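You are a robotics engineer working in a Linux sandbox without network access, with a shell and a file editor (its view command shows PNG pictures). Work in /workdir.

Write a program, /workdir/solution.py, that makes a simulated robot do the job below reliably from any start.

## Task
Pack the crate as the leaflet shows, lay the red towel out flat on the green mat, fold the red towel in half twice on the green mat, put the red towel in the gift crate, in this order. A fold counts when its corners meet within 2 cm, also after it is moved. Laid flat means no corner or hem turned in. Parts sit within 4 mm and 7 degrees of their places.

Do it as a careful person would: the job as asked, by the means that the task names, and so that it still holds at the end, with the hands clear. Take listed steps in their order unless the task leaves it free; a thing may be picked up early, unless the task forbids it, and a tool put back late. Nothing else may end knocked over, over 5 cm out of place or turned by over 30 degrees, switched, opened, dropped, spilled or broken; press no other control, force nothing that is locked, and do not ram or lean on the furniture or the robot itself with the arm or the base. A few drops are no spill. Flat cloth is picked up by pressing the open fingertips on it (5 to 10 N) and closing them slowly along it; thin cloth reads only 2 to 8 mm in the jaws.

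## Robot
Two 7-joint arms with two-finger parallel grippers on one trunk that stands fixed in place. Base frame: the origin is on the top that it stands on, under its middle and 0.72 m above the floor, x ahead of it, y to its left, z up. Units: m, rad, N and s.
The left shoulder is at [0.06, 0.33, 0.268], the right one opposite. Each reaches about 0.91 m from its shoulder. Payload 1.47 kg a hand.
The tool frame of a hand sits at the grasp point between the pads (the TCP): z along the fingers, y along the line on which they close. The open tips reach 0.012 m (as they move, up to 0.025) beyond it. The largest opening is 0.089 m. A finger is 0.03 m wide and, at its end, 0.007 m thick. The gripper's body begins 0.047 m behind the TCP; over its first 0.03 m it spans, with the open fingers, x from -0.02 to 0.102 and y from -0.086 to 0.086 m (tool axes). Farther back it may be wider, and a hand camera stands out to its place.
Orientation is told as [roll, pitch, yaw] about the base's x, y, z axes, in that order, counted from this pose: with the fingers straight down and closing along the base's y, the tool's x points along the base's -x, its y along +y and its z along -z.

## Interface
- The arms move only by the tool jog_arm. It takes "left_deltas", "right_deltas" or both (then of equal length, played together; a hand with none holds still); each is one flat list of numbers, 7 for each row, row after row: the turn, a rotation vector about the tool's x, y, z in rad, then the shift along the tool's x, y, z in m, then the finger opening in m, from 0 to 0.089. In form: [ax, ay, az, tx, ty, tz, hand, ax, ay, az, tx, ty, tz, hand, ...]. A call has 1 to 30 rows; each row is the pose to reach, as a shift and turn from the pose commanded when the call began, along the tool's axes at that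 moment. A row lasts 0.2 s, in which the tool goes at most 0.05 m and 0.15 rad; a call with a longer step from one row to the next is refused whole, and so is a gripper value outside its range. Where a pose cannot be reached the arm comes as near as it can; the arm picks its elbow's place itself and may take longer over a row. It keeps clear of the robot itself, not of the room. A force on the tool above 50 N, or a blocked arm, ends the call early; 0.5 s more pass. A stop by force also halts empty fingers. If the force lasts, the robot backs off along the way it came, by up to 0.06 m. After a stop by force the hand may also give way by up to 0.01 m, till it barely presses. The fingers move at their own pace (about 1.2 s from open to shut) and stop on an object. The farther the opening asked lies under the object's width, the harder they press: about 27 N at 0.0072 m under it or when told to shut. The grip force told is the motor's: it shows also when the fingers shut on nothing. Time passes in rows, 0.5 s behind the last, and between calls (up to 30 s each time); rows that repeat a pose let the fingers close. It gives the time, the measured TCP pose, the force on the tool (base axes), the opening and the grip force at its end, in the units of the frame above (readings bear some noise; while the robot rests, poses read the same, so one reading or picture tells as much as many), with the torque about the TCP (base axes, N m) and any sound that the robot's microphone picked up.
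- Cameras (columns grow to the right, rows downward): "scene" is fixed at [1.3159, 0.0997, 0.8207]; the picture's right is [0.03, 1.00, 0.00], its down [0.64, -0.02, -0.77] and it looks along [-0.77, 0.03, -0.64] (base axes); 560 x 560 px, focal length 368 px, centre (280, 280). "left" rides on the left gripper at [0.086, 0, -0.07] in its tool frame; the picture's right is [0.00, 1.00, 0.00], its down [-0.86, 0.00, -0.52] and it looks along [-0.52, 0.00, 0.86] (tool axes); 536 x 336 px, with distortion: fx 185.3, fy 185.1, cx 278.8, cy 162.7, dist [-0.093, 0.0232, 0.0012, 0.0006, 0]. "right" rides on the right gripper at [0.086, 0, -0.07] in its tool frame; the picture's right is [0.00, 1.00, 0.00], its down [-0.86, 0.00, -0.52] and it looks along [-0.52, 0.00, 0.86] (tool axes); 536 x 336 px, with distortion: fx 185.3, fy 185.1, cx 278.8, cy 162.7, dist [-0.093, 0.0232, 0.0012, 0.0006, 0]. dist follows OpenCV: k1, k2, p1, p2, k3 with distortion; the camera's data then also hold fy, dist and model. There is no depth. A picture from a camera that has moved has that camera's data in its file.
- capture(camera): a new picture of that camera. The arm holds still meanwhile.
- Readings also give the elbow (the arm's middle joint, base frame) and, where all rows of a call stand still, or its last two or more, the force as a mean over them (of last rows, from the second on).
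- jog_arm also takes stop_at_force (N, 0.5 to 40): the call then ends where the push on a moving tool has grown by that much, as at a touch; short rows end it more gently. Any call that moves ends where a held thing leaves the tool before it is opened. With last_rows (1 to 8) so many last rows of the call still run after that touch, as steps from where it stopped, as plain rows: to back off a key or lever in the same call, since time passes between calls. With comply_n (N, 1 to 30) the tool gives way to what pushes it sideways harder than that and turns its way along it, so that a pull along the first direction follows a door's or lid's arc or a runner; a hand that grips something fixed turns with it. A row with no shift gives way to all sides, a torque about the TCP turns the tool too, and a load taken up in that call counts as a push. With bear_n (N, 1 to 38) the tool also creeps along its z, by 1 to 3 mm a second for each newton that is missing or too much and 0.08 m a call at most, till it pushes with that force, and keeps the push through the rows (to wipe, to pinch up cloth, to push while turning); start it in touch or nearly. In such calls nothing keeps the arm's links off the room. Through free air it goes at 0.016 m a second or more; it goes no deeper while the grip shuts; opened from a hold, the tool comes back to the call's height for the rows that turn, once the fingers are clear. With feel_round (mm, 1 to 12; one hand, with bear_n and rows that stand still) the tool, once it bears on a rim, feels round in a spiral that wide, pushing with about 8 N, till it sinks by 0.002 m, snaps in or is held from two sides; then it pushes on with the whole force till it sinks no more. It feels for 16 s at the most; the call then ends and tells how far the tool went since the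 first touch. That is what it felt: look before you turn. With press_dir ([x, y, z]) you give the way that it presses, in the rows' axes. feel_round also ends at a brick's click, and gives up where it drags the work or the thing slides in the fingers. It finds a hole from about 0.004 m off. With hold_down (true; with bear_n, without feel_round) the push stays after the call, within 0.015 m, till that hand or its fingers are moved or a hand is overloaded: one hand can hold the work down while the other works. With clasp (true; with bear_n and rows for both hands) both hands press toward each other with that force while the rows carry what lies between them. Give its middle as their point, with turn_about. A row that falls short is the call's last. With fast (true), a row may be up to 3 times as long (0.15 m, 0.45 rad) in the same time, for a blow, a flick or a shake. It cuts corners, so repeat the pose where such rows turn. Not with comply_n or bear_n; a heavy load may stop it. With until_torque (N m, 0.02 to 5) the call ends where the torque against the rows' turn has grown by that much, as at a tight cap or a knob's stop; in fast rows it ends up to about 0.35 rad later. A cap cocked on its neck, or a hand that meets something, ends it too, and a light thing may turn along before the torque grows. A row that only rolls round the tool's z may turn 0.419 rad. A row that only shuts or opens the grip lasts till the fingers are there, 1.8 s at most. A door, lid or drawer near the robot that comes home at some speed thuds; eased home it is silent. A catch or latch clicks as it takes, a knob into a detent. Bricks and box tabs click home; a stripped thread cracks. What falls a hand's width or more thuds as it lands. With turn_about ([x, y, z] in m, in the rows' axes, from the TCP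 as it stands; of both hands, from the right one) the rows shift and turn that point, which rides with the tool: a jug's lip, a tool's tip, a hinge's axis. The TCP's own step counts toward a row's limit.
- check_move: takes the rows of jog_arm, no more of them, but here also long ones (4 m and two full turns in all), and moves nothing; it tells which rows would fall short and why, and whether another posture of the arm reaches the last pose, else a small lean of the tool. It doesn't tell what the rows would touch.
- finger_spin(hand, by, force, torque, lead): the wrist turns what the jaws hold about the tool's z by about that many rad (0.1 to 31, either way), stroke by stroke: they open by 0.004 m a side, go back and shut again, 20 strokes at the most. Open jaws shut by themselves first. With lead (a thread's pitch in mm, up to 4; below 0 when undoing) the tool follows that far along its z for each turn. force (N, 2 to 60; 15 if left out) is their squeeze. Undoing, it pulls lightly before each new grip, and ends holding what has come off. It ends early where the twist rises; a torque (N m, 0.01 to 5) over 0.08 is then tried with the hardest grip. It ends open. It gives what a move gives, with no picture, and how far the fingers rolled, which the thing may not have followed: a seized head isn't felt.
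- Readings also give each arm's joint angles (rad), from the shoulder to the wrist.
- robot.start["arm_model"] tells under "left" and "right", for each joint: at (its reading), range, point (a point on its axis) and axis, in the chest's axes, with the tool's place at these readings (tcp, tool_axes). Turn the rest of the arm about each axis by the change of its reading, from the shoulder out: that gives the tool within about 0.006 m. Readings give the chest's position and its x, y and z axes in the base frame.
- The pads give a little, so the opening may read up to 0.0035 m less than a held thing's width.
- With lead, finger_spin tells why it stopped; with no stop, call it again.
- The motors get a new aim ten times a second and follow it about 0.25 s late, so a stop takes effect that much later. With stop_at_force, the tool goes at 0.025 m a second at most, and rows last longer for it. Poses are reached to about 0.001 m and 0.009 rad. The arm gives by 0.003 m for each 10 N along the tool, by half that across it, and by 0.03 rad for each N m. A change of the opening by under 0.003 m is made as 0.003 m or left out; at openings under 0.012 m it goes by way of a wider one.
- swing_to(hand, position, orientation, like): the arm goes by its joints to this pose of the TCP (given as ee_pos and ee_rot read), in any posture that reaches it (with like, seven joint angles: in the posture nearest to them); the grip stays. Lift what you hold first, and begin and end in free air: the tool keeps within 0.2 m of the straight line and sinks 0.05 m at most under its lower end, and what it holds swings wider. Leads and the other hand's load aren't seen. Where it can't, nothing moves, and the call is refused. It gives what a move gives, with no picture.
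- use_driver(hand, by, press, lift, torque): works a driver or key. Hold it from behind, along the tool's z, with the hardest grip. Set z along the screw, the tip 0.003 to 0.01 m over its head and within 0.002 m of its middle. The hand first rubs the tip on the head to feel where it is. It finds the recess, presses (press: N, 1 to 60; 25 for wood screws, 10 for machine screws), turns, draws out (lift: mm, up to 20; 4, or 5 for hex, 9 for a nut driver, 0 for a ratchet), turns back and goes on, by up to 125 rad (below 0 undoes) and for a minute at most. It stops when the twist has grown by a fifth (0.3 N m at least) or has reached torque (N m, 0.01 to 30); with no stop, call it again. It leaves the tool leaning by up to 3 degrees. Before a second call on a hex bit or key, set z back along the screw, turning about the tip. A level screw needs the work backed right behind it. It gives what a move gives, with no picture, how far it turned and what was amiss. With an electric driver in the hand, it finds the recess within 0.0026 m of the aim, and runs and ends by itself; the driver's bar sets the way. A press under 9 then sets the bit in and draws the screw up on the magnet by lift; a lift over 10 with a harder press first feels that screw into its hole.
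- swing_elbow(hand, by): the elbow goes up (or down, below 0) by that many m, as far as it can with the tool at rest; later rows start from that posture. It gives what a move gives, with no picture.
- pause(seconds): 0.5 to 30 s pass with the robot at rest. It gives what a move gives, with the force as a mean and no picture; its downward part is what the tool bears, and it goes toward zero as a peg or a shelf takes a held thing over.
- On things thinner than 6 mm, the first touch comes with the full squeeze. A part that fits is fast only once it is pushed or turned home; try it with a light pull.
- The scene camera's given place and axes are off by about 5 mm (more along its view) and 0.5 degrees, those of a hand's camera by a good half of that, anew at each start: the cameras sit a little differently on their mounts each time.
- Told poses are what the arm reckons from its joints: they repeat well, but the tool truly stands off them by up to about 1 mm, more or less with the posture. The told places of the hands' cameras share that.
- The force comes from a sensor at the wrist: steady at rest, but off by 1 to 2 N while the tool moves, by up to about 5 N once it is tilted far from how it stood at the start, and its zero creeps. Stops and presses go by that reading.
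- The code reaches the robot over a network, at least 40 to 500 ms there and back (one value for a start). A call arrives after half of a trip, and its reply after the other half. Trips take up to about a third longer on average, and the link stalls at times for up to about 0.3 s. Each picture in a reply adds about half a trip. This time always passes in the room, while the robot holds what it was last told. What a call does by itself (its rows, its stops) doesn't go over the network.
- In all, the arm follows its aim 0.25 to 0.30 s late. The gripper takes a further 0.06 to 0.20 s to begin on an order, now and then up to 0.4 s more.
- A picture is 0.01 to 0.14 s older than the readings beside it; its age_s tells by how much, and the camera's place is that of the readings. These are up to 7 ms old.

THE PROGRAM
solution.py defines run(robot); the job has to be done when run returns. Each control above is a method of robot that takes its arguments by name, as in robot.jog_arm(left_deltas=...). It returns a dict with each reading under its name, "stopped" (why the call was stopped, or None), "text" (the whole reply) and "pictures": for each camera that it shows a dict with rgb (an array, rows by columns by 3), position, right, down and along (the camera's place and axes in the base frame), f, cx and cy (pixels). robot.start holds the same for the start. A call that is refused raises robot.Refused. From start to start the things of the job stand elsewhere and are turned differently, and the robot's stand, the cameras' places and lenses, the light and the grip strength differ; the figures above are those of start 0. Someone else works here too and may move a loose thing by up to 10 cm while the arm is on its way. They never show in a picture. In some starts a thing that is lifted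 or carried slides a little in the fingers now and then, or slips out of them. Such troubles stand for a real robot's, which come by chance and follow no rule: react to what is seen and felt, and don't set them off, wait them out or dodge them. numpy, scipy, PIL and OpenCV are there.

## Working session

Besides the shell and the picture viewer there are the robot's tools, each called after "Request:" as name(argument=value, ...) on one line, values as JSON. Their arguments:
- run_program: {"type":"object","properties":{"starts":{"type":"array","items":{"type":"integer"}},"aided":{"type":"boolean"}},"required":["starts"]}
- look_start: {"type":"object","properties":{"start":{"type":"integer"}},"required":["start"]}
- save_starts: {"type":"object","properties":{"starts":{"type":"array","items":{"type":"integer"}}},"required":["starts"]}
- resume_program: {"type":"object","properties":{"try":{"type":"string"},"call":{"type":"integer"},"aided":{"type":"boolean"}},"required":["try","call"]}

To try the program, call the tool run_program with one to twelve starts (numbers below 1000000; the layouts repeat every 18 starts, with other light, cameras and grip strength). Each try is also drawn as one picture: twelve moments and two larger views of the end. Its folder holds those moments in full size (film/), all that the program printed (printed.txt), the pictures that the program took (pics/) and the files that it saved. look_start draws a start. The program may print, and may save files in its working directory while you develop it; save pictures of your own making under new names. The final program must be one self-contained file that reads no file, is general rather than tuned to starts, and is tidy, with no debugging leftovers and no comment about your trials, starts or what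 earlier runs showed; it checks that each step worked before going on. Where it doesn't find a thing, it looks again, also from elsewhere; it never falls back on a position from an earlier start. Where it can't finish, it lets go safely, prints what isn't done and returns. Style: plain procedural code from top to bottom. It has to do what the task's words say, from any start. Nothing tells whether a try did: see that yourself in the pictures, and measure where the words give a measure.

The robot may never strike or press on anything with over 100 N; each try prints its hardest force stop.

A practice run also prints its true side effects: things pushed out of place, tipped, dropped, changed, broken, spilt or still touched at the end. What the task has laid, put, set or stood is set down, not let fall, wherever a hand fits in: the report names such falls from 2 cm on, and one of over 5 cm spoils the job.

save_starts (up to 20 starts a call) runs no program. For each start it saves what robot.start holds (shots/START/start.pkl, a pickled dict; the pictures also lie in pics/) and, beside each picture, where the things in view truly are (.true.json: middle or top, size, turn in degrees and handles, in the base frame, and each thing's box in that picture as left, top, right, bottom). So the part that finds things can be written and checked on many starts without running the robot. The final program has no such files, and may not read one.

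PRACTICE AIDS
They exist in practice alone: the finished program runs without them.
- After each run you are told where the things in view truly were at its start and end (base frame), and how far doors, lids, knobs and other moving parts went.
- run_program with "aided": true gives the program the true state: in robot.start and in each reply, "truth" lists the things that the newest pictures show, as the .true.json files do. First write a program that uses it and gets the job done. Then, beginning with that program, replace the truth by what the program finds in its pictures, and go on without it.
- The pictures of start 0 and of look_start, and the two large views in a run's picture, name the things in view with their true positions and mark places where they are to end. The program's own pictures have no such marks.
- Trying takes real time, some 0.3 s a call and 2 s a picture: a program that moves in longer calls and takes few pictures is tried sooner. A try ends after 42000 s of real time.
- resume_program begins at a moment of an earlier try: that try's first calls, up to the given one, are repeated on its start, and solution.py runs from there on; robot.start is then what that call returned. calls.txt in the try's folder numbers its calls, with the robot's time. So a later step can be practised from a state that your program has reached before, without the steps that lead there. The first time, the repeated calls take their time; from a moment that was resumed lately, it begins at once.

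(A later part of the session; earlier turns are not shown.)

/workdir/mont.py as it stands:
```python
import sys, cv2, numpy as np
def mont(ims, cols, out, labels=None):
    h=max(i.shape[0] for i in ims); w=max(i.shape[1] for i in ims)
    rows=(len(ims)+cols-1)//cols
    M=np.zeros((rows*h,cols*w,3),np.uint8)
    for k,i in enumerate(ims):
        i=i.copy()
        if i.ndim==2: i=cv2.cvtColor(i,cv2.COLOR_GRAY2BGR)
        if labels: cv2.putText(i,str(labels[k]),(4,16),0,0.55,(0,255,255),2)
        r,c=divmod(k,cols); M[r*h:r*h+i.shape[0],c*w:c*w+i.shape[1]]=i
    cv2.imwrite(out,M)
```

```bash
cd /workdir && cat src/b_vision.py src/c_things.py
```

```text
# ---------------------------------------------------------------- pictures

# Each colour: its range of hue in degrees, its least saturation, and weights on red, green and
# blue that make it stand out from the table.
COLOURS = {
    "wood": ((24, 44), 0.36, (1.0, 0.0, 0.0)),
    "green": ((105, 175), 0.12, (-1.0, 1.0, 0.0)),
    "blue": ((190, 240), 0.1, (-1.0, 0.0, 1.0)),
    "yellow": ((38, 62), 0.48, (0.0, 1.0, -1.2)),
    "pink": ((325, 360), 0.11, (1.0, -1.0, 0.0)),
    "purple": ((255, 310), 0.1, (0.0, -1.0, 1.0)),
    "white": ((0, 360), 0.0, (0.0, 0.0, 0.7)),
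    "red": ((342, 376), 0.45, (1.0, -1.0, 0.0)),
}


def prepared(picture, hand):
    rgb = (np.asarray(picture["rgb"]) * state["gains"][hand]).astype(np.float32)
    hsv = cv2.cvtColor(cv2.GaussianBlur(rgb, (0, 0), 0.7) / 255, cv2.COLOR_RGB2HSV)
    fingers = (hsv[..., 2] < 0.27) & (hsv[..., 1] * hsv[..., 2] < 0.075)
    fingers[:172] = False
    fingers[274:] = True
    fingers = cv2.morphologyEx(fingers.astype(np.uint8), cv2.MORPH_OPEN, np.ones((3, 3)))
    return {"hand": hand, "raw": picture, "rgb": rgb, "hsv": hsv,
            "free": cv2.dilate(fingers, np.ones((7, 7))) == 0,
            "told": (np.array(picture["position"]),
                     np.array([picture["right"], picture["down"], picture["along"]]).T),
            "focal": np.array([picture["f"], picture.get("fy", picture["f"])]),
            "centre": np.array([picture["cx"], picture["cy"]]), "dist": np.array(picture["dist"])}


def look(hand):
    return prepared(state["robot"].capture(camera=hand)["pictures"][hand], hand)


def viewpoint(eye, yaw, tilt):
    """The pose that puts the camera at eye, with the fingers tipped by tilt toward its side."""
    axes = tool_axes(yaw, -tilt * along(yaw))
    return eye - axes @ CAMERA_AT, axes


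def camera(picture):
    """The camera's place and axes, corrected for how it really sits on its mount."""
    (place, axes), mount = picture["told"], state["mount"][picture["hand"]]
    return place + axes @ mount[:3], axes @ turn(mount[3:])


def project(picture, points):
    place, axes = camera(picture)
    seen = (points - place) @ axes
    x, y = (seen[..., k] / np.maximum(seen[..., 2], 1e-3) for k in (0, 1))
    k1, k2, p1, p2, k3 = picture["dist"]
    r2 = x * x + y * y
    gain = 1 + r2 * (k1 + r2 * (k2 + r2 * k3))
    bent = np.stack([x * gain + 2 * p1 * x * y + p2 * (r2 + 2 * x * x),
                     y * gain + 2 * p2 * x * y + p1 * (r2 + 2 * y * y)], -1)
    return np.clip(picture["centre"] + picture["focal"] * bent, -5000, 5000)


def sample(image, pixels, border=cv2.BORDER_CONSTANT):
    flat = pixels.reshape(len(pixels), -1, 2).astype(np.float32)
    values = cv2.remap(image.astype(np.float32), flat, None, cv2.INTER_LINEAR, borderMode=border)
    return values.reshape(pixels.shape[:-1] + image.shape[2:])


def coloured(picture, colour):
    (low, high), least, _ = COLOURS[colour]
    hue, saturation, value = np.moveaxis(picture["hsv"], -1, 0)
    return ((hue - low) % 360 < high - low) & (saturation > least) & (value > 0.18)


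def contrast(picture, colour):
    return picture["rgb"] @ np.array(COLOURS[colour][2], np.float32)


# ---------------------------------------------------------------- a rough search from above

CELL = 0.005


def grid(centre, reach, cell=CELL):
    steps = np.arange(-reach, reach + cell / 2, cell)
    return np.stack([*np.meshgrid(centre[0] + steps, centre[1] + steps, indexing="ij"),
                     np.zeros((len(steps), len(steps)))], -1)


def votes(pictures, colour, heights, cells, ignore=None):
    """For each cell, the share of the views that show the colour at these heights above it."""
    hits, views = 0.0, 0.0
    for picture in pictures:
        free = picture["free"] & ~ignore(picture) if ignore else picture["free"]
        layers = np.dstack([coloured(picture, colour) & free, free])
        for z in heights:
            seen = sample(layers, project(picture, cells + z * UP))
            hits, views = hits + seen[..., 0], views + seen[..., 1]
    return hits / np.maximum(views, 1.3 * len(heights))


def search(layer, cells, size, yaws, count=1, margin=0.006):
    """The best (score, [x, y, yaw]) of a rectangle, or of a disc, that is full inside and empty around."""
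    offsets = grid((0, 0), norm(size) / 2 + 0.035)
    scores = []
    for yaw in yaws:
        local = offsets @ turn(yaw * UP)
        beyond = (np.max(np.abs(local[..., :2]) - np.array(size) / 2, -1) if len(size) == 2
                  else np.linalg.norm(local, axis=-1) - size[0] / 2)
        inside, around = beyond < 0.002, (beyond > margin) & (beyond < margin + 0.014)
        kernels = [inside / inside.sum() - side / side.sum()
                   for side in (around & (local[..., 1] > 0), around & (local[..., 1] < 0))]
        scores.append(np.min([cv2.filter2D(layer.astype(float), -1, kernel) for kernel in kernels], 0))
    best, which = np.max(scores, 0), np.argmax(scores, 0)
    found = []
    for _ in range(count):
        index = np.unravel_index(np.argmax(best), best.shape)
        found.append((best[index], np.r_[cells[index][:2], yaws[which[index]]]))
        best[np.linalg.norm(cells - cells[index], axis=-1) < 0.045] = -1
    return found


# ---------------------------------------------------------------- fitting outlines to pictures

def edge(start, end, face, other, spacing, least=1):
    """Samples (point, half length, face normal, face normal) of the edge between two faces."""
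    start, end = np.array(start, float), np.array(end, float)
    count = max(least, round(norm(end - start) / spacing))
    step = (end - start) / count
    return [(start + (k + 0.5) * step, 0.35 * step, face, other) for k in range(count)]


def prism(corners, low, high, spacing):
    """The edges of an upright convex solid; its corners go round counter-clockwise."""
    corners = [at_height(corner, 0) for corner in corners]
    edges, least = [], 4 if len(corners) == 4 else 1
    for before, a, b in zip(corners[-1:] + corners, corners, corners[1:] + corners):
        side, last_side = unit(np.cross(b - a, UP)), unit(np.cross(a - before, UP))
        edges += edge(a + high * UP, b + high * UP, UP, side, spacing, least)
        edges += edge(a + low * UP, b + low * UP, -UP, side, spacing, least)
        edges += edge(a + low * UP, a + high * UP, side, last_side, spacing)
    return np.array(edges)


def rectangle(length, width):
    return [np.array([x * length, y * width]) / 2 for x, y in ((1, 1), (-1, 1), (-1, -1), (1, -1))]


def level_frame(place):
    return at_height(place, 0), turn(place[2] * UP)


def find_edges(picture, outline, frame, colour, reach):
    """Which samples of the outline are in view and found, and where and across what they lie."""
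    origin, axes = frame
    points, half, face, other = (outline[:, k] @ axes.T for k in range(4))
    points = points + origin
    sight = camera(picture)[0] - points
    on_outline = (((sight * face).sum(1) > 0) != ((sight * other).sum(1) > 0)) | (face == other).all(1)
    pixels = project(picture, points)
    tangent = project(picture, points + half) - pixels
    normal = tangent[:, ::-1] * [-1, 1] / (np.linalg.norm(tangent, axis=1, keepdims=True) + 1e-9)
    outward = project(picture, points + 1e-4 * (face + other)) - pixels
    normal *= np.sign((normal * outward).sum(1, keepdims=True))
    across = np.arange(-reach - 1.5, reach + 1.6, 0.25)
    patch = (pixels[:, None, None] + across[:, None, None] * normal[:, None, None]
             + np.linspace(-1, 1, 5)[:, None] * tangent[:, None, None])
    profile = sample(contrast(picture, colour), patch, cv2.BORDER_REPLICATE).mean(2)
    fall = -4 * ndimage.gaussian_filter1d(profile, 2.5, axis=1, order=1)
    peak = np.argmax(fall[:, 6:-6], 1) + 6
    a, b, c = (fall[np.arange(len(peak)), peak + k] for k in (-1, 0, 1))
    offset = across[peak] + 0.125 * np.clip((a - c) / np.minimum(a - 2 * b + c, -1e-6), -2, 2)
    in_view = on_outline & (sample(picture["free"], pixels[:, None] + [[-3, -3], [3, 3]]).min(1) > 0.9)
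    found = in_view & (b >= np.maximum(a, c)) & (b > 3.5)
    return in_view, found, pixels + offset[:, None] * normal, normal, np.minimum(b / 14, 1)


def fit(pictures, outline, colour, guess, reaches=(4, 2.5, 1.5), frame=level_frame, calibrate=False):
    """Moves a guess till the outline lies on the pictures' edges; also gives the share that does.

    With calibrate, the seat of the camera on its mount is found along with it.
    """
    hand, count = pictures[0]["hand"], len(guess)
    values = np.r_[guess, state["mount"][hand] if calibrate else []]
    stiffness = np.r_[[150.0, 150.0, 15.0][:count], [100.0] * 3, [60.0] * 3][:len(values)]

    def misses(trial, edges, expected=None):
        if calibrate:
            state["mount"][hand] = trial[count:].copy()
        origin, axes = frame(trial[:count])
        gaps = [((project(picture, origin + outline[found, 0] @ axes.T) - pixels[found])
                 * normal[found]).sum(1) * (1 if expected is None else weight[found])
                for picture, (_, found, pixels, normal, weight) in zip(pictures, edges)]
        return np.concatenate(gaps if expected is None else gaps + [(trial - expected) * stiffness])

    for reach in reaches:
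        edges = [find_edges(picture, outline, frame(values[:count]), colour, reach)
                 for picture in pictures]
        expected = np.r_[values[:count], np.zeros(6)][:len(values)]
        values = least_squares(misses, values, args=(edges, expected), loss="soft_l1",
                               f_scale=0.15 * reach, x_scale=1e-3, max_nfev=12).x
        gaps = misses(values, edges)
    in_view = sum(seen[0].sum() for seen in edges)
    return values[:count], (np.abs(gaps) < 0.6 * reaches[-1]).sum() / max(in_view, 8)


def best_fit(pictures, outline, colour, guesses, reaches=(4, 2.5, 1.5)):
    return max((fit(pictures, outline, colour, guess, reaches) for guess in guesses),
               key=lambda result: result[1])
# ---------------------------------------------------------------- the things of the job

# The crate in its own frame: x across it, y from the back with the pocket to the front.
RIM, FLOOR, WALL = 0.0415, 0.005, 0.0056
HALF_WIDTH, HALF_DEPTH = 0.1178, 0.1347
GROOVE, RIB = 0.0054, 0.0058
SIDE_GROOVES_Y, BACK_GROOVES_X = -0.0559, 0.039
POCKET_HALF_WIDTH, POCKET_Y = 0.0288, -0.1431

MAT_SIZE, MAT_TOP, MAT_GREEN = (0.456, 0.346), 0.003, np.array([0.68, 1.0, 0.79])
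RACK_TOP, BOARD_THICKNESS, TIN_WIDTH = 0.006, 0.004, 0.053

# Boards: colour, length and height. Tins: colour and height.
BOARDS = {"long divider": ("blue", 0.234, 0.05), "first short divider": ("yellow", 0.088, 0.05),
          "second short divider": ("yellow", 0.088, 0.05), "greeting board": ("white", 0.056, 0.085)}
DIVIDERS = list(BOARDS)[:3]
TINS = {"tea tin": ("green", 0.070), "candle tin": ("pink", 0.062), "cocoa tin": ("purple", 0.066)}

# Where the leaflet puts them: x, y and yaw in the crate's frame. A short divider's notch is ahead.
CELLS_X, CELLS_Y = 0.0794, -0.0963
PLACES = {"long divider": (0.0, SIDE_GROOVES_Y, 0.0),
          "first short divider": (-BACK_GROOVES_X, -0.0899, np.pi / 2),
          "second short divider": (BACK_GROOVES_X, -0.0899, np.pi / 2),
          "tea tin": (CELLS_X, CELLS_Y, 0.0), "candle tin": (0.0, CELLS_Y, 0.0),
          "cocoa tin": (-CELLS_X, CELLS_Y, 0.0), "greeting board": (0.0, POCKET_Y, 0.0)}


def crate_outline():
    """The edges of the light top of the crate's walls, ribs and pocket."""
    edges = []

    def add(start, end, outward, spacing=0.018):
        outward = at_height(outward, 0)
        edges.extend(edge(at_height(start, RIM), at_height(end, RIM), outward, outward, spacing))

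    x, y, groove_y = HALF_WIDTH, HALF_DEPTH, SIDE_GROOVES_Y
    for side in (-1, 1):
        add((side * x, 0.005 - y), (side * x, groove_y - 0.012), (-side, 0))
        add((side * x, groove_y + 0.012), (side * x, y - 0.005), (-side, 0))
        add((side * (x + WALL), -y), (side * (x + WALL), y), (side, 0))
        add((side * (x - 0.005), -y), (side * (BACK_GROOVES_X + 0.012), -y), (0, 1))
        add((side * x, -y - WALL), (side * (POCKET_HALF_WIDTH + 0.008), -y - WALL), (0, -1))
        add((side * POCKET_HALF_WIDTH, -y - WALL), (side * POCKET_HALF_WIDTH, -y - 2 * WALL), (-side, 0))
        add((-POCKET_HALF_WIDTH, POCKET_Y + side * WALL / 2), (POCKET_HALF_WIDTH, POCKET_Y + side * WALL / 2),
            (0, -side), 0.01)
        for rib in (-1, 1):
            for off, facing in ((rib * GROOVE / 2, -rib), (rib * (GROOVE / 2 + RIB), rib)):
                add((side * x, groove_y + off), (side * (x - RIB), groove_y + off), (0, facing))
                add((side * BACK_GROOVES_X + off, -y), (side * BACK_GROOVES_X + off, RIB - y), (facing, 0))
    add((0.012 - BACK_GROOVES_X, -y), (BACK_GROOVES_X - 0.012, -y), (0, 1))
    add((0.005 - x, y), (x - 0.005, y), (0, -1))
    add((-x, y + WALL), (x, y + WALL), (0, 1))
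    return np.array(edges)


def board_outline(name, foot):
    _, length, height = BOARDS[name]
    return prism(rectangle(length, BOARD_THICKNESS), foot, foot + height, 0.008)


def tin_outline(name, foot):
    corners = [TIN_WIDTH / 2 * along(angle) for angle in np.radians(np.arange(0, 360, 10))]
    return prism(corners, foot, foot + TINS[name][1], 0.012)


def mat_outline():
    return prism(rectangle(*MAT_SIZE), 0.0, MAT_TOP, 0.02)


def shifted(place, x, y, yaw=0.0):
    """A place (x, y, yaw) that is given in the frame of another."""
    return np.r_[(at_height(place, 0) + turn(place[2] * UP) @ [x, y, 0])[:2], place[2] + yaw]


def mat_pixels(picture):
    corners = [at_height(shifted(state["mat"], *corner), MAT_TOP) for corner in rectangle(*MAT_SIZE)]
    rim = [a + share * (b - a) for a, b in zip(corners, corners[1:] + corners) for share in np.arange(0, 1, 0.05)]
    mask = np.zeros(picture["free"].shape, np.uint8)
    cv2.fillPoly(mask, [project(picture, np.array(rim)).astype(np.int32)], 1)
    return cv2.dilate(mask, np.ones((7, 7))) > 0


# ---------------------------------------------------------------- finding them

WORK_AREA = ((0.35, 0.05), 0.85)
HALF_TURN = np.radians(np.arange(0, 180, 3))


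def spot_mat(pictures):
    cells = grid(*WORK_AREA)
    layer = votes(pictures, "green", [MAT_TOP], cells) + votes(pictures, "red", [MAT_TOP], cells)
    score, guess = search(layer, cells, MAT_SIZE, HALF_TURN)[0]
    return fit(pictures, mat_outline(), "green", guess, (6, 4, 3))[0] if score > 0.5 else None


def balance_colours(pictures):
    """Takes each camera's colour cast out of its pictures, with the mat's green as the measure."""
    for hand in HANDS:
        greens = [picture["rgb"][mat_pixels(picture) & coloured(picture, "green")]
                  for picture in pictures if picture["hand"] == hand]
        if sum(map(len, greens)) > 2000:
            green = np.median(np.concatenate(greens), 0)
            state["gains"][hand] = state["gains"][hand] * MAT_GREEN * green[1] / green
    return [prepared(picture["raw"], picture["hand"]) for picture in pictures]


def spot_crate(pictures, area=WORK_AREA):
    cells = grid(*area)
    size = (2 * (HALF_WIDTH + WALL), 2 * (HALF_DEPTH + WALL))
    score, guess = search(votes(pictures, "wood", [RIM], cells), cells, size, HALF_TURN)[0]
    state["score"] = score
    return guess if score > 0.3 else None


def spot_tin(pictures, name, area=WORK_AREA):
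    colour, height = TINS[name]
    cells = grid(*area)
    layer = votes(pictures, colour, [height], cells, mat_pixels if colour == "green" else None)
    score, guess = search(layer, cells, (TIN_WIDTH,), [0.0])[0]
    state["score"] = score
    return guess if score > 0.35 else None


def spot_boards(pictures, name, area=WORK_AREA, yaws=HALF_TURN, count=1):
    colour, length, height = BOARDS[name]
    cells = grid(*area)
    layer = votes(pictures, colour, RACK_TOP + height * np.array([0.4, 0.6, 0.8]), cells)
    found = search(layer, cells, (length, 0.01), yaws, count, margin=0.01)
    state["score"] = [f[0] for f in found]
    return [guess for score, guess in found if score > 0.2]
```

```bash
cd /workdir && cat src/e_towel.py dev/h.py solution.py
```

```text
# ---------------------------------------------------------------- seeing the towel

TOWEL = np.array([0.375, 0.27])
MAP_CELL = 0.002


def other(hand):
    return HANDS[hand == "left"]


def on_mat(u, v, z=0.0):
    return at_height(shifted(state["mat"], u, v), MAT_TOP + z)


def disc(radius):
    return cv2.getStructuringElement(cv2.MORPH_ELLIPSE, (2 * radius + 1,) * 2)


def largest_part(mask):
    parts, count = ndimage.label(mask)
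    return parts == 1 + np.argmax(np.bincount(parts.ravel(), minlength=2)[1:])


def cloth_on(picture, points):
    """Which points of a grid with 2 mm between them the towel covers, its white flowers included."""
    hue, saturation, value = np.moveaxis(picture["hsv"], -1, 0)
    red = coloured(picture, "red") & picture["free"]
    pale = (saturation < 0.45) & (value > 0.55) & ~coloured(picture, "green") & picture["free"]
    red, pale = np.moveaxis(sample(np.dstack([red, pale]), project(picture, points)) > 0.5, -1, 0)
    red = cv2.morphologyEx(red.astype(np.uint8), cv2.MORPH_OPEN, disc(1))
    parts, count = ndimage.label(pale)
    flowers = pale & (np.bincount(parts.ravel()) < 200)[parts]
    cloth = cv2.morphologyEx(red | flowers, cv2.MORPH_CLOSE, disc(3))
    return ndimage.binary_fill_holes(largest_part(cloth & cv2.dilate(red, disc(7))))


def towel_map(hand, centre):
    """A grid on the table and the towel's part of it, as seen from above that place."""
    yaw = state["mat"][2] + np.pi / 2
    yaw = min(yaw, yaw + np.pi, key=lambda yaw: wrist_turn(hand, centre, yaw))
    travel(hand, *viewpoint(at_height(centre, 0.36), yaw, 0.2), 0.2, OPEN)
    cells = grid(centre, 0.4, MAP_CELL) + (MAT_TOP + 0.002) * UP
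    return cells, cloth_on(look(hand), cells)


def peaks(cells, cloth):
    """The sharp points of the towel's outline, each with the direction from it into the cloth."""
    kernel = disc(13) / disc(13).sum()
    filled = cv2.filter2D(cloth * 1.0, -1, kernel)
    filled[~cloth] = 1
    found = []
    for index in np.argwhere((filled < 0.37) & (filled == ndimage.minimum_filter(filled, 15))):
        tip = cells[tuple(index)]
        near = cells[cloth & (np.linalg.norm(cells - tip, axis=-1) < 0.03)]
        found.append((tip, unit(near.mean(0) - tip)))
    return found


# ---------------------------------------------------------------- taking hold of it

def pinch(hand, tip, inward, toward, inset=0.018, width=0.06, press=7.0):
    """Presses the open fingertips on a corner or hem and closes them slowly across it.

    The hand's camera is turned to the side of toward. Tells whether the fingers hold cloth.
    """
    side = np.cross(inward, UP)
    yaw = heading(side if side @ toward < 0 else -side)
    travel(hand, at_height(tip + inset * inward, 0.06), tool_axes(yaw), 0.12, width)
    descend(hand, 0.032, press)
    widths = np.r_[[width] * 4, np.linspace(width, 0, 9)[1:], [0.0] * 3]
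    if play({hand: [(*aim(hand), width) for width in widths]}, bear_n=press):
        play({hand: [(*aim(hand), width) for width in widths[widths < opening(hand)]]}, bear_n=press)
    rise(hand, 0.05)
    note("pinched", hand, mm(tip), opening(hand), state["now"][hand + "_grip_force"])
    return holds_cloth(hand)


def holds_cloth(hand):
    return opening(hand) > 0.001


def pointing(hand):
    """The way that a hand points when it holds the towel in the air."""
    return heading(state["hanging"] - shoulder(hand)) - (1.0 if hand == "left" else 0.0)


def level_hand(hand, lean=1.4):
    return tool_axes(pointing(hand) + np.pi, lean * along(pointing(hand)))


def farthest_seen(picture, top):
    """The towel's point that seems farthest from top, taken to lie in the upright plane under it."""
    across = np.cross(UP, unit(at_height(top - camera(picture)[0], 0)))
    plane = (top + np.arange(-0.2, 0.2, MAP_CELL)[:, None] * across
             - np.arange(0, 0.65, MAP_CELL)[:, None, None] * UP)
    points = plane[cloth_on(picture, plane)]
    if len(points) < 300:
        raise Trouble("the towel does not hang from the hand")
    return points[np.argmax(np.linalg.norm((points - top) * [1.3, 1.3, 1], axis=1))]


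def matched_point(pictures, seen):
    """Moves a point along the last picture's line of sight to where all show the same pattern round it."""
    eye = camera(pictures[-1])[0]
    offsets = grid((0, 0), 0.04, MAP_CELL).reshape(-1, 3)
    patch = seen + offsets[:, :1] * np.cross(UP, unit(seen - eye)) + offsets[:, 1:2] * UP
    scales = np.arange(0.45, 1.55, 0.01)
    patches = eye + scales[:, None, None] * (patch - eye)
    reds = [sample(cv2.GaussianBlur(coloured(picture, "red") * 1.0, (0, 0), 2.5), project(picture, patches))
            for picture in pictures]
    weights = np.exp(-(offsets ** 2).sum(1) / (2 * 0.02 ** 2))
    unlike = sum((red - reds[-1]) ** 2 @ weights for red in reds[:-1])
    return eye + scales[np.argmin(unlike)] * (seen - eye)


def lowest_corner(hand, top):
    """Where the lowest corner is of the towel that hangs from top, from views of the free hand."""
    ahead, aside = along(pointing(hand)), along(pointing(hand) + np.pi / 2)
    tip, pictures = top - 0.28 * UP, []
    for side in (0.0, -0.05, 0.05, 0.0):
        z = max(tip[2], 0.43)
        travel(hand, at_height(top, z) - 0.17 * ahead + side * aside, level_hand(hand), 0.0, OPEN)
        pictures.append(look(hand))
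        tip = farthest_seen(pictures[-1], top)
    return matched_point(pictures[1:], tip)


def take_lowest(hand):
    """Takes the lowest corner of the towel that the other hand holds up; gives the length between."""
    top = pose(other(hand))[0]
    tip = lowest_corner(hand, top)
    note("lowest", mm(tip), norm(top - tip), corners())
    grip = tip + 0.012 * UP
    lean = np.interp(grip[2], [0.33, 0.41, 0.5], [1.1, 1.4, 1.75])     # keeps the wrist above the leaflet
    move(hand, grip - 0.09 * along(pointing(hand)), level_hand(hand, lean))
    move(hand, grip, step=0.02)
    set_fingers(hand, 0.0)
    return norm(top - tip)


def carry(goals, step=0.03, **options):
    """Moves both hands together in straight lines to their (place, axes)."""
    count = max(len(line(aim(hand), goal, step)) for hand, goal in goals.items())
    return play({hand: line(aim(hand), goal, count=count) for hand, goal in goals.items()}, **options)


def along_hem(hand, lean=(0, 0)):
    """Fingers down with the camera toward the other hand, tipped by lean in the mat's frame."""
    mat = state["mat"][2]
    return tool_axes(mat + np.pi * (hand == "left"), turn(mat * UP) @ [*lean, 0])


def hold_out(right, way, length, right_lean, left_lean=0.0, step=0.03):
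    """Carries the towel to where the right hand is at right and the left one length from it."""
    carry({"right": (right, along_hem("right", (0, right_lean))),
           "left": (right + length * unit(way), along_hem("left", (0, left_lean)))}, step)


def tighten(shortest, longest):
    """Draws the hands apart till the towel pulls at them; gives their distance."""
    right, way = aim("right")[0], unit(aim("left")[0] - aim("right")[0])
    slack = None
    for length in np.arange(shortest, longest, 0.012):
        move("left", right + length * way)
        pull = (force("right") - force("left")) @ way / 2
        slack = pull if slack is None else slack
        if pull > slack + 1.2:
            break
    note("taut", length, pull - slack)
    return length - 0.006


def let_go(away=(0, 0, 0)):
    play({hand: [(*aim(hand), 0.025)] for hand in HANDS})
    carry({hand: (at_height(aim(hand)[0] + away, max(0.13, aim(hand)[0][2])), aim(hand)[1]) for hand in HANDS})
"dev harness: builds the solution from src/ and logs each call"
import glob,time,numpy as np,pickle
np.set_printoptions(precision=4,suppress=True,linewidth=170)
LOG=[]
class Spy:
    def __init__(s,robot): s.r=robot; s.Refused=robot.Refused; s.start=robot.start; s.truth=robot.start.get('truth'); s.f=open('log.txt','a'); s.n=0
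    def __getattr__(s,name):
        def call(**kw):
            t=time.time(); s.n+=1
            try: r=getattr(s.r,name)(**kw)
            except s.r.Refused as e:
                print(s.n,name,'REFUSED',e,file=s.f,flush=True); raise
            if 'truth' in r: s.truth=r['truth']
            if name=='capture': print(s.n,name,kw,file=s.f,flush=True); return r
            if name=='check_move': print(s.n,name,r['text'],file=s.f,flush=True); return r
            extra=[l for l in r['text'].split('\n') if not l.startswith(('time_s','left_','right_','chest','left joints','right joints'))]
            hs=[h for h in('left','right') if h+'_deltas' in kw or kw.get('hand')==h] or ['left','right']
            o={k:v for k,v in kw.items() if 'deltas' not in k and k not in('like','position','orientation','hand')}
            for h in hs:
                print(f"{s.n} {name[:5]} t={r['time_s']} ({time.time()-t:.0f}) {h[0]} n={len(kw.get(h+'_deltas',[]))//7} p={r[h+'_ee_pos']} r={r[h+'_ee_rot']} F={r[h+'_force']} T={r[h+'_ft_torque']} w={r[h+'_gripper_width']} g={r[h+'_grip_force']} q={np.round(r[h+'_joint angles'],2).tolist()}",o or '',extra or '',file=s.f,flush=True)
            return r
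        return call
    def note(s,*a): print('#',*a,file=s.f,flush=True)
def source(): return '\n\n'.join(open(f).read() for f in sorted(glob.glob('/workdir/src/*.py')))
exec(compile(source(),'src','exec'),globals())
def init(robot):
    spy=Spy(robot); st=robot.start
    state.update(robot=spy,now=st,aim={},places={},chance=np.random.default_rng(0),mount={h:np.zeros(6) for h in HANDS},gains={h:np.ones(3) for h in HANDS},asked={h:(min(OPEN,st[h+'_gripper_width']) if st[h+'_grip_force']<3 else 0.0) for h in HANDS},
        shoulder={'left':np.array([.06,.33,.268]),'right':np.array([.06,-.33,.268])})
    mod=pickle.load(open('/workdir/shots/0/start.pkl','rb'))['arm_model']
    state['wrist sense']={h:np.sign(np.dot(mod[h]['axis'][6],mod[h]['tool_axes'][2])) for h in HANDS}
    return spy
def note(*a): state['robot'].note(*a)
def thing(name): return [t for t in state['robot'].truth if t['name']==name]
s_=np.sqrt(.5); U=np.array([-s_,s_,0]); V=np.array([s_,s_,0]); MAT=np.array([0.29,0.368,0.003])
def M(u,v,z=0.): return MAT+u*U+v*V+z*UP
def toM(p): d=np.array(p)-MAT; return np.array([d@U,d@V,d[2]])
rad=np.radians
def corners():
    t=thing('red towel')
    return (' '.join('(%d,%d,%d)'%tuple(np.round(toM(c)*1e3)) for c in t[0]['own_corners']),t[0]['lies_open'],t[0]['top_z']) if t else None
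def packed(robot):
    r=init(robot); state.update(pickle.load(open('/workdir/dev/state0.pkl','rb')))
    state['mat']=np.array([0.29,0.368,rad(-45)]); state['hanging']=M(-0.15,0.05); return r
def shot(c='scene'):
    state['robot'].capture(camera=c); note('towel',corners())
def bare(robot):
    r=init(robot); state['mat']=np.array([0.29,0.368,rad(-45)]); state['hanging']=M(-0.15,0.02)
    P=look_round({'right':[40]}); park('right'); P+=look_round({'left':[15]}); balance_colours(P); return r
def guarded(f):
    def run(robot):
        try: f(robot)
        except Exception as e:
            import traceback; note('FAILED',repr(e),[(x.name,x.lineno) for x in traceback.extract_tb(e.__traceback__)][1:5])
    return run

def mm(p): return '(%d,%d,%d)'%tuple(np.round(toM(p)*1e3))
import sys; sys.path.insert(0,'/workdir')
from dev.h import *
@guarded
def run(robot):
    r=packed(robot); state['mount']['left'][:]=0; state['gains']={h:np.ones(3) for h in HANDS}
    hold_out(M(-0.17,0.08,0.34),U+0.1*V,0.33,0.8)
    D=tighten(0.33,0.39)
    hold_out(M(-0.17,0.17,0.3),U+0.2*V,D,1.1); hold_out(M(-0.17,0.17,0.25),U+0.2*V,D,1.1); shot()
    hold_out(M(-0.17,0.0,0.11),U+0.2*V,D,0.6,step=0.02); hold_out(M(-0.17,-0.13,0.11),U+0.2*V,D,0.2,-0.25,step=0.02); shot()
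    let_go(); park('right')
    cells,cloth=towel_map('left',M(0.0,0.04)); note('first',corners())
    P=peaks(cells,cloth); note([mm(p[0]) for p in P])
    a=max(P,key=lambda p:p[0]@(V-0.6*U)); b=max(P,key=lambda p:p[0]@(V+0.6*U))
    pinch('left',*b,-U); pinch('right',*a,U); shot('left'); shot('right')
    D=norm(aim('left')[0]-aim('right')[0])
    hold_out(M(-0.16,0.05,0.34),U+0.1*V,0.33,0.8)
    D=tighten(0.33,0.39); shot()
    hold_out(M(-0.16,0.2,0.35),U+0.1*V,D,1.15); hold_out(M(-0.16,0.2,0.28),U+0.1*V,D,1.15); shot()
    hold_out(M(-0.16,-0.03,0.06),U,D,0.3,-0.25,step=0.02); shot()
    hold_out(M(-0.16,-0.075,0.035),U,D,0.1,-0.35,step=0.01); shot()
    let_go(); park('right'); cells,cloth=towel_map('left',M(0.0,0.04)); note('end',corners()); note([mm(p[0]) for p in peaks(cells,cloth)])
```

```bash
cd /workdir && cat src/d_pack.py; cat tl.sh lg.py show.py; ls runs | tail -8; ls dev
```

```text
# ---------------------------------------------------------------- looking round

LOOK_HEIGHT, CARRY_HEIGHT = 0.34, 0.19


def look_round(bearings):
    pictures = []
    for hand, angles in bearings.items():
        for bearing in np.radians(angles):
            place = at_height(shoulder(hand) + 0.4 * along(bearing), LOOK_HEIGHT)
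            travel(hand, place, tool_axes(bearing + np.pi, 0.6 * along(bearing)), LOOK_HEIGHT, OPEN)
            pictures.append(look(hand))
    return pictures


def park(hand):
    bearing = np.radians(15 if hand == "left" else -15)
    travel(hand, at_height(shoulder(hand) + 0.33 * along(bearing), SAFE_HEIGHT),
           tool_axes(bearing + np.pi), SAFE_HEIGHT)


def views_round(hand, place, z, height):
    """Pictures of a place from its four sides, as far as the arm reaches them."""
    yaws = sorted(place[2] + np.pi / 2 * np.arange(4),
                  key=lambda yaw: (yaw - heading(at_height(place, 0) - shoulder(hand))) % (2 * np.pi))
    pictures = []
    for yaw, eye_z in zip(yaws, z + np.array([0.0, 0.03, -0.02, 0.01])):
        view = viewpoint(at_height(place, eye_z), yaw, 0.35)
        if wrist_turn(hand, view[0], yaw) < 2.7 and can_reach(hand, *view):
            travel(hand, *view, height, OPEN)
            pictures.append(look(hand))
    return pictures


def measure_crate(hand, guess):
    """Finds which way round the crate stands and, on its edges, how the hand's camera sits."""
    pictures = views_round(hand, guess, 0.25, 0.15)
    outline = crate_outline()
    guesses = [shifted(guess, 0, y, yaw) for yaw in (0, np.pi) for y in (-0.012, 0, 0.012)]
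    place = best_fit(pictures[:1], outline, "wood", guesses, (9, 5, 3, 2))[0]
    place = fit(pictures, outline, "wood", place, (8, 6, 4), calibrate=True)[0]
    place = best_fit(pictures, outline, "wood", [place, shifted(place, 0, 0, np.pi)], (2, 1.5))[0]
    place, share = fit(pictures, outline, "wood", place, (3, 2, 1.5), calibrate=True)
    note("crate", place, share, state["mount"][hand] * 1e3, len(pictures))
    if share < 0.6:
        raise Trouble("the crate was not found")
    state["crate"] = place


# ---------------------------------------------------------------- boards

GRIP_DEPTH = 0.002      # of the grasp point under a board's top edge
PLAY = 0.00075          # of a board in its slot, to each side


def grip_offset(name):
    """How far from a board's middle it is taken, so that its near end stays in the camera's view."""
    return max(0.0, BOARDS[name][1] / 2 - 0.092)


def refine_board(pictures, name, guess):
    guesses = [shifted(guess, x, 0) for x in (0, -0.01, 0.01)]
    place, share = best_fit(pictures, board_outline(name, RACK_TOP), BOARDS[name][0], guesses, (7, 4, 2.5, 1.5))
    note(name, place, share)
    return place


def measure_boards(hand, guess):
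    """Looks at the rack from close by. Each place's yaw points to the short dividers' notches."""
    pictures = views_round(hand, guess, 0.26, CARRY_HEIGHT)
    area = (guess, 0.25)
    long = refine_board(pictures, "long divider", spot_boards(pictures, "long divider", area)[0])
    shorts = [refine_board(pictures, "first short divider", place)
              for place in spot_boards(pictures, "first short divider", area, [long[2]], 2)]
    for place in shorts:
        notch = [np.array([[at_height(shifted(place, x, 0), z) for z in (0.012, 0.018, 0.024)]])
                 for x in (0.034, -0.034)]
        ahead, behind = (sum(sample(contrast(picture, "yellow"), project(picture, points)).sum()
                             for picture in pictures) for points in notch)
        note("notch", ahead, behind)
        place[2] += np.pi * (ahead > behind)
    middle = np.r_[np.mean(shorts, 0)[:2], shorts[0][2]]
    greeting = refine_board(pictures, "greeting board", shifted(middle, 0.11, 0, np.pi / 2))
    state["places"].update(zip(BOARDS, (long, *shorts, greeting)))


def place_in_crate(name):
    return shifted(state["crate"], *PLACES[name])


def follow_crate(hand):
    """Measures the crate from where the hand is; if it has been moved, finds it again from above."""
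    picture = look(hand)
    place, share = fit([picture], crate_outline(), "wood", state["crate"], (7, 5, 3, 2, 1.5))
    note("crate", place * 1e3, round(share, 2))
    if share > 0.5:
        state["crate"] = place
        return picture
    raise Trouble("the crate was lost")


def board_yaws(hand, name):
    """The yaws for taking a board and for putting it in that turn the wrist least."""
    source, goal = state["places"][name], place_in_crate(name)
    pairs = [(source[2] + a, goal[2] + b) for a in (0, np.pi) for b in (0, np.pi) if a == b or "short" not in name]
    return min(pairs, key=lambda pair: max(wrist_turn(hand, at_height(place, 0), yaw)
                                           for place, yaw in zip((source, goal), pair)))


def take_board(hand, name, yaw):
    colour, _, height = BOARDS[name]
    top, place = RACK_TOP + height, state["places"][name]
    travel(hand, at_height(place, top + 0.045) - grip_offset(name) * along(yaw), tool_axes(yaw),
           CARRY_HEIGHT, 0.025)
    place, share = fit([look(hand)], board_outline(name, RACK_TOP), colour, place, (4, 2.5, 1.5))
    note(name, place, share)
    yaw += wrap(place[2] - yaw, np.pi)
    move(hand, at_height(place, top + 0.03) - grip_offset(name) * along(yaw), tool_axes(yaw))
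    if descend(hand, top - GRIP_DEPTH, 4.0):
        raise Trouble(f"the fingers met something at the {name}")
    set_fingers(hand, 0.0)


def held_frame(picture):
    """The frame of a held board's top, from the place of its middle along the tool's x."""
    axes = picture["told"][1] @ CAMERA_AXES.T
    place = picture["told"][0] - axes @ CAMERA_AT

    def frame(hold):
        return place + axes @ [hold[0], 0, -GRIP_DEPTH], axes @ DOWN_POSE
    return frame


def grip_pose(place, hold, z):
    """The hand's pose that brings the middle of a held board over a place (x, y, yaw)."""
    return at_height(place, z) + hold * along(place[2]), tool_axes(place[2])


def entering(gaps, softness):
    """The chance of each end to enter its slot, for a board that is off by (along, across, skew)."""
    ends = np.array([-1, 1])
    lengthwise, across = gaps[..., :1] * ends, np.abs(gaps[..., 1:2] + gaps[..., 2:] * ends)
    return expit((PLAY - lengthwise) / softness) * expit((PLAY - across) / softness)


def slide_in(hand, name, place, hold):
    """Lowers a held board to the crate's floor. Each end that catches tells where its slot is not."""
    _, length, height = BOARDS[name]
    foot = height - GRIP_DEPTH
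    slots = state["chance"].normal(size=(500, 3)) * [0.0007, 0.0007, 0.0004 if name in DIVIDERS else 0.0001]
    suits, belief = entering(slots[:, None] - slots, 0.0003).prod(-1), np.ones(len(slots))
    z = aim(hand)[0][2] - 0.006
    for _ in range(25):
        x, y, skew = slots[np.argmax(suits @ belief)]
        play({hand: [(at_height(aim(hand)[0], z + 0.003), aim(hand)[1]),
                     grip_pose(shifted(place, x, y, 2 * skew / length), hold, z + 0.003)]})
        unloaded = wrench(hand)
        descend(hand, FLOOR + foot - 0.004, 1.8, step=0.0015)
        tcp, axes = pose(hand)
        z = tcp[2]
        off = (tcp + axes @ [hold, 0, foot] - at_height(place, 0)) @ turn(place[2] * UP)
        off[2] = wrap(yaw_and_lean(axes)[0] - place[2]) * length / 2
        if z - foot < FLOOR + 0.012:
            note("IN", name, round(z - foot, 4), off * 1e3)
            return True
        move(hand, aim(hand)[0] - 0.002 * UP, step=0.001)
        push, torque = (wrench(hand) - unloaded) @ axes
        if push[2] < -1.0:
            contact = hold - (foot * push[0] - torque[1]) / push[2]
            caught = contact * np.array([-1, 1]) > -0.27 * length
            belief *= (1 - 0.95 * caught * entering(off - slots, 0.00015)).prod(-1)
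            note("foot", round(z - foot, 4), off * 1e3, round(push[2], 1), round(contact, 3))
    return False


def put_board(hand, name, yaw):
    colour, _, height = BOARDS[name]
    hold, z = -grip_offset(name), FLOOR + 0.05 + 0.012 + height - GRIP_DEPTH

    def goal():
        place = place_in_crate(name)
        return np.r_[place[:2], yaw + wrap(place[2] - yaw, np.pi)]

    travel(hand, *grip_pose(goal(), hold, z), CARRY_HEIGHT)
    picture = follow_crate(hand)
    (seen,), share = fit([picture], board_outline(name, -height), colour, [hold], (6, 3, 1.5), held_frame(picture))
    note("hold", round(seen * 1e3, 2), round(share, 2), [(t["centre"], t["tilt"], t["foot_top_z"]) for t in thing(name.replace("first ", "").replace("second ", ""))], pose(hand)[0])
    hold = seen if name in DIVIDERS else hold
    if not slide_in(hand, name, goal(), hold):
        raise Trouble(f"the {name} did not go in")
    set_fingers(hand, 0.012)
    rise(hand, z)


# ---------------------------------------------------------------- tins

TIN_GRIP_DEPTH = 0.004


def leaning(yaw, lean):
    """Fingers down, tipped toward the camera's side, so that the hand's body stays high."""
    return tool_axes(yaw, -lean * along(yaw))


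def tin_grip(hand, name):
    """A yaw and lean that reach a tin and keep the open fingers off its neighbours."""
    place = at_height(state["places"][name], TINS[name][1] - TIN_GRIP_DEPTH)
    others = [at_height(other, place[2]) for key, other in state["places"].items() if key != name]
    out = place - shoulder(hand)

    def cost(grip):
        tips = [place + side * 0.05 * along(grip[0] + np.pi / 2) for side in (-1, 1)]
        room = min([0.075] + [norm(tip - other) for tip in tips for other in others])
        return grip[1] + 0.1 * wrist_turn(hand, place, grip[0]) - 40 * room

    grips = [(heading(out) + np.pi + aside, lean) for aside in np.radians(np.arange(-90, 91, 15))
             for lean in (0.0, 0.2, 0.4, 0.6) if norm(out[:2]) < 0.7 + 0.27 * lean * np.cos(aside)]
    for yaw, lean in sorted(grips, key=cost)[:12]:
        if can_reach(hand, place, leaning(yaw, lean)):
            return yaw, lean
    raise Trouble(f"the {name} is out of reach")


def take_tin(hand, name):
    colour, height = TINS[name]
    yaw, lean = tin_grip(hand, name)
    axes, place = leaning(yaw, lean), state["places"][name]
    travel(hand, at_height(place, height) - 0.07 * axes[:, 2], axes, CARRY_HEIGHT, OPEN)
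    picture = look(hand)
    place, share = fit([picture], tin_outline(name, 0.0), colour, place[:2], (14, 8, 4, 2), round_frame)
    note(name, place, share, yaw, lean, thing(name))
    grip = at_height(place, height - TIN_GRIP_DEPTH)
    move(hand, grip - 0.04 * axes[:, 2], width=0.075)
    if move(hand, grip, step=0.005, stop_at_force=4.0):
        raise Trouble(f"the fingers met something at the {name}")
    set_fingers(hand, TIN_WIDTH - 0.008)
    del state["places"][name]
    return lean


def round_frame(place):
    return at_height(place, 0), np.eye(3)


def put_tin(hand, name, lean):
    colour, height = TINS[name]
    seated = FLOOR + height - TIN_GRIP_DEPTH
    goal = at_height(place_in_crate(name), seated)
    yaws = sorted(state["crate"][2] + np.pi / 2 * np.arange(4), key=lambda yaw: wrist_turn(hand, goal, yaw))
    yaw = next(yaw for yaw in yaws if can_reach(hand, goal, leaning(yaw, lean)))
    axes = leaning(yaw, lean)
    travel(hand, goal + 0.07 * UP, axes, CARRY_HEIGHT)
    picture = follow_crate(hand)
    tcp = held_frame(picture)(np.zeros(3))[0]
    place, share = fit([picture], tin_outline(name, tcp[2] - GRIP_DEPTH + TIN_GRIP_DEPTH - height), colour, tcp[:2], (6, 3, 2), round_frame)
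    note(name, "held", (place - tcp[:2]) * 1e3, share, yaw, thing(name))
    goal = at_height(place_in_crate(name), seated)
    move(hand, goal + 0.06 * UP)
    descend(hand, seated - 0.004, 3.0, step=0.003)
    set_fingers(hand, TIN_WIDTH + 0.006)
    rise(hand, seated + 0.06)
#!/bin/bash
# notes and alarms only
python lg.py $1 '^#|short by|leant|left the|slip|\[the|stopped' | sed -E 's/ r=\[[^]]*\]//; s/ T=\[[^]]*\]//; s/; the commanded pose.*//; s/approached as far as the arm can//' | cut -c1-${2:-200}
import sys,glob,re
# lg.py run [pattern] : compact log
d=sorted(glob.glob(f'runs/{sys.argv[1]}*'))
for r in d:
    if len(d)>1: print('==',r)
    for l in open(r+'/log.txt'):
        l=l.rstrip()
        if 'capture' in l[:14] or 'every row is in reach' in l: continue
        if len(sys.argv)>2 and not re.search(sys.argv[2],l): continue
        if len(sys.argv)<4: l=re.sub(r" q=\[.*?\]","",l)
        l=re.sub(r", 'box': \[.*?\]|'size': \[.*?\], |'name': ","",l).replace(', ',',').replace("'","")
        print(l[:330])
import sys,glob,cv2,os
from mont import mont
# show.py run cam scale cols [first last]
run,cam=sys.argv[1],sys.argv[2]; sc=float(sys.argv[3]); cols=int(sys.argv[4])
d=glob.glob(f'runs/{run}*')[0]
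f=sorted(x for x in glob.glob(d+'/pics/*.png') if any(c in os.path.basename(x) for c in cam.split(',')))
if len(sys.argv)>5: f=f[int(sys.argv[5]):(int(sys.argv[6]) if len(sys.argv)>6 else None)]
mont([cv2.resize(cv2.imread(x),None,fx=sc,fy=sc,interpolation=cv2.INTER_CUBIC if sc>1 else cv2.INTER_AREA) for x in f],cols,'viz/a.png',[os.path.basename(x)[:-4] for x in f]); print(len(f))
029_start0
029_start2
030_start0
030_start2
030_start4
031_start2
032_start4
033_start4
__pycache__
crate_fit.npy
fit.py
h.py
kin.py
off.py
state0.pkl
t1.py
t2.py
t3.py
tools.py
x.py
```

View /workdir/start0/pics/000_scene.png

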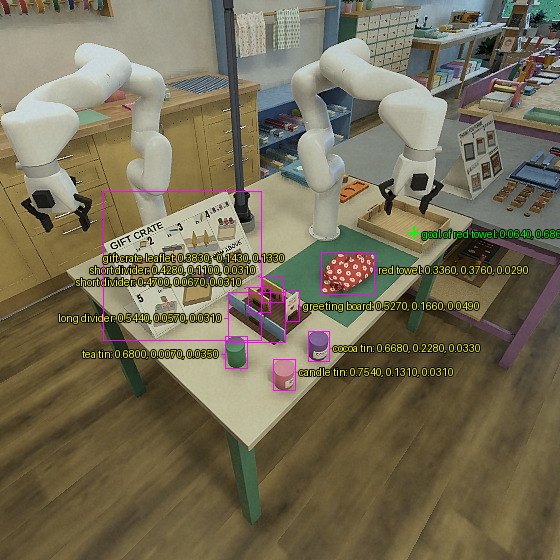

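```bash
cd /workdir && python lg.py 033 . q | tail -22 | cut -c1-300; python show.py 033 scene,left,right 0.8 3
```

```text
10 jog_a t=120.0 (13) l n=12 p=[0.2045,0.557,0.1133] r=[-0.002,0.0,2.355] F=[0.2,-0.1,0.0] T=[0.01,0.0,0.03] w=0.0017 g=26.8 q=[-0.3,-0.7,-0.77,2.86,-0.6,0.92,-1.34]
10 jog_a t=120.0 (13) r n=12 p=[0.4102,0.2487,0.1125] r=[0.604,-0.002,-0.784] F=[0.2,0.4,0.2] T=[-0.01,0.01,-0.01] w=0.0017 g=28.1 q=[0.34,0.75,0.82,1.77,-1.4,0.55,-0.35]
11 jog_a t=122.2 (9) l n=7 p=[0.1119,0.4646,0.1137] r=[0.251,-0.004,2.356] F=[0.5,-0.2,0.0] T=[0.02,0.02,-0.02] w=0.0017 g=26.9 q=[-0.53,-1.08,-0.62,3.02,-0.55,1.42,-1.4]
11 jog_a t=122.2 (9) r n=7 p=[0.3181,0.1565,0.1129] r=[0.201,-0.004,-0.782] F=[0.4,0.4,0.2] T=[0.0,0.06,0.01] w=0.0017 g=28.0 q=[0.08,0.62,1.13,2.02,-0.89,0.83,-0.67]
# towel ((187,-63,87) (-178,-129,104) (-181,27,1) (134,158,1),0.69,0.129)
13 jog_a t=124.0 (4) l n=1 p=[0.1121,0.4651,0.1138] r=[0.251,-0.004,2.356] F=[0.1,0.2,0.1] T=[-0.03,-0.01,-0.02] w=0.0248 g=0.0 q=[-0.53,-1.07,-0.62,3.02,-0.55,1.42,-1.4]
13 jog_a t=124.0 (4) r n=1 p=[0.3182,0.1568,0.1126] r=[0.201,-0.002,-0.782] F=[0.1,0.2,0.1] T=[-0.04,0.04,0.0] w=0.0248 g=0.1 q=[0.08,0.62,1.13,2.01,-0.89,0.83,-0.66]
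14 jog_a t=125.0 (1) l n=1 p=[0.1119,0.4649,0.1302] r=[0.249,-0.004,2.356] F=[0.3,0.4,0.0] T=[-0.07,0.03,-0.01] w=0.0248 g=0.1 q=[-0.52,-1.11,-0.58,2.99,-0.51,1.48,-1.4]
14 jog_a t=125.0 (1) r n=1 p=[0.3184,0.1559,0.1292] r=[0.201,-0.002,-0.782] F=[0.0,0.0,0.0] T=[-0.01,0.01,0.0] w=0.0248 g=0.0 q=[0.05,0.59,1.16,2.01,-0.85,0.85,-0.69]
15 jog_a t=131.4 (4) r n=27 p=[0.378,-0.4146,0.3411] r=[0.004,0.0,2.876] F=[-0.1,0.0,0.1] T=[0.0,0.01,0.01] w=0.0248 g=0.1 q=[-2.18,0.86,2.38,2.15,-0.56,1.67,0.61]
16 swing t=133.2 (1) r n=0 p=[0.3785,-0.4142,0.3409] r=[0.006,-0.002,2.878] F=[0.1,0.1,0.1] T=[-0.02,0.04,0.0] w=0.0248 g=0.2 q=[-2.96,0.54,2.82,2.18,-0.17,1.48,0.18] {by: 0.3} [right hand out of reach,approached as far as the arm can: row 1]
17 jog_a t=137.2 (3) l n=16 p=[0.2684,0.3467,0.2755] r=[0.0,0.2,-2.356] F=[0.3,0.1,0.0] T=[-0.03,0.04,-0.01] w=0.0888 g=0.0 q=[-0.64,-1.29,0.42,2.72,0.34,1.49,0.31]
18 swing t=138.7 (1) l n=0 p=[0.2682,0.347,0.2751] r=[0.003,0.195,-2.356] F=[0.2,0.0,-0.3] T=[-0.01,0.02,0.01] w=0.0888 g=0.0 q=[-0.21,-1.17,0.18,2.74,0.04,1.41,0.66] {by: 0.3} [left hand out of reach,approached as far as the arm can: row 1]
# first ((188,-8,3) (-177,-100,2) (-180,26,1) (134,158,1),0.74,0.04)
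# [(214,-49,2),(141,162,2),(-173,-150,2),(-175,29,2)]
20 jog_a t=143.0 (2) l n=15 p=[0.3003,0.5663,0.0604] r=[0.002,0.0,2.862] F=[0.4,-0.2,0.0] T=[0.02,0.05,0.01] w=0.0601 g=0.1 q=[0.06,-0.15,-0.87,2.71,-0.23,0.54,-0.89]
21 jog_a t=145.0 (1) l n=6 p=[0.3001,0.5658,0.0328] r=[0.0,0.002,2.864] F=[0.3,0.2,-0.1] T=[-0.04,0.03,-0.01] w=0.0601 g=0.0 q=[0.12,-0.01,-0.9,2.73,-0.01,0.41,-1.04] {stop_at_force: 7.0}
22 jog_a t=151.2 (17) l n=15 p=[0.3004,0.5655,0.0289] r=[0.0,-0.002,2.862] F=[-1.9,-2.0,5.5] T=[-0.02,0.06,0.01] w=0.0023 g=27.9 q=[0.13,0.02,-0.9,2.73,0.03,0.4,-1.08] {bear_n: 7.0}
23 jog_a t=152.2 (3) l n=1 p=[0.2995,0.5657,0.0479] r=[0.0,0.0,2.864] F=[0.0,0.0,-0.2] T=[-0.04,0.0,0.0] w=0.0023 g=27.7 q=[0.1,-0.1,-0.91,2.72,-0.16,0.48,-0.94]
# pinched left (141,162,2) 0.0023 27.7
24 jog_a t=157.7 (17) r n=30 p=[0.4867,0.1498,0.3417] r=[0.003,0.009,-2.152] F=[0.0,-0.3,0.1] T=[0.03,0.02,-0.01] w=0.0597 g=0.0 q=[-2.22,-0.93,2.7,0.33,0.37,1.9,-0.22]  [right hand out of reach,approached as far as the arm can: row 22 (row 22: the arm is stretched; short by 0.026 m and 0.035 rad)]
# FAILED Trouble(the right arm could not go where it was sent) [(run,14),(pinch,901),(travel,188)]
3
```

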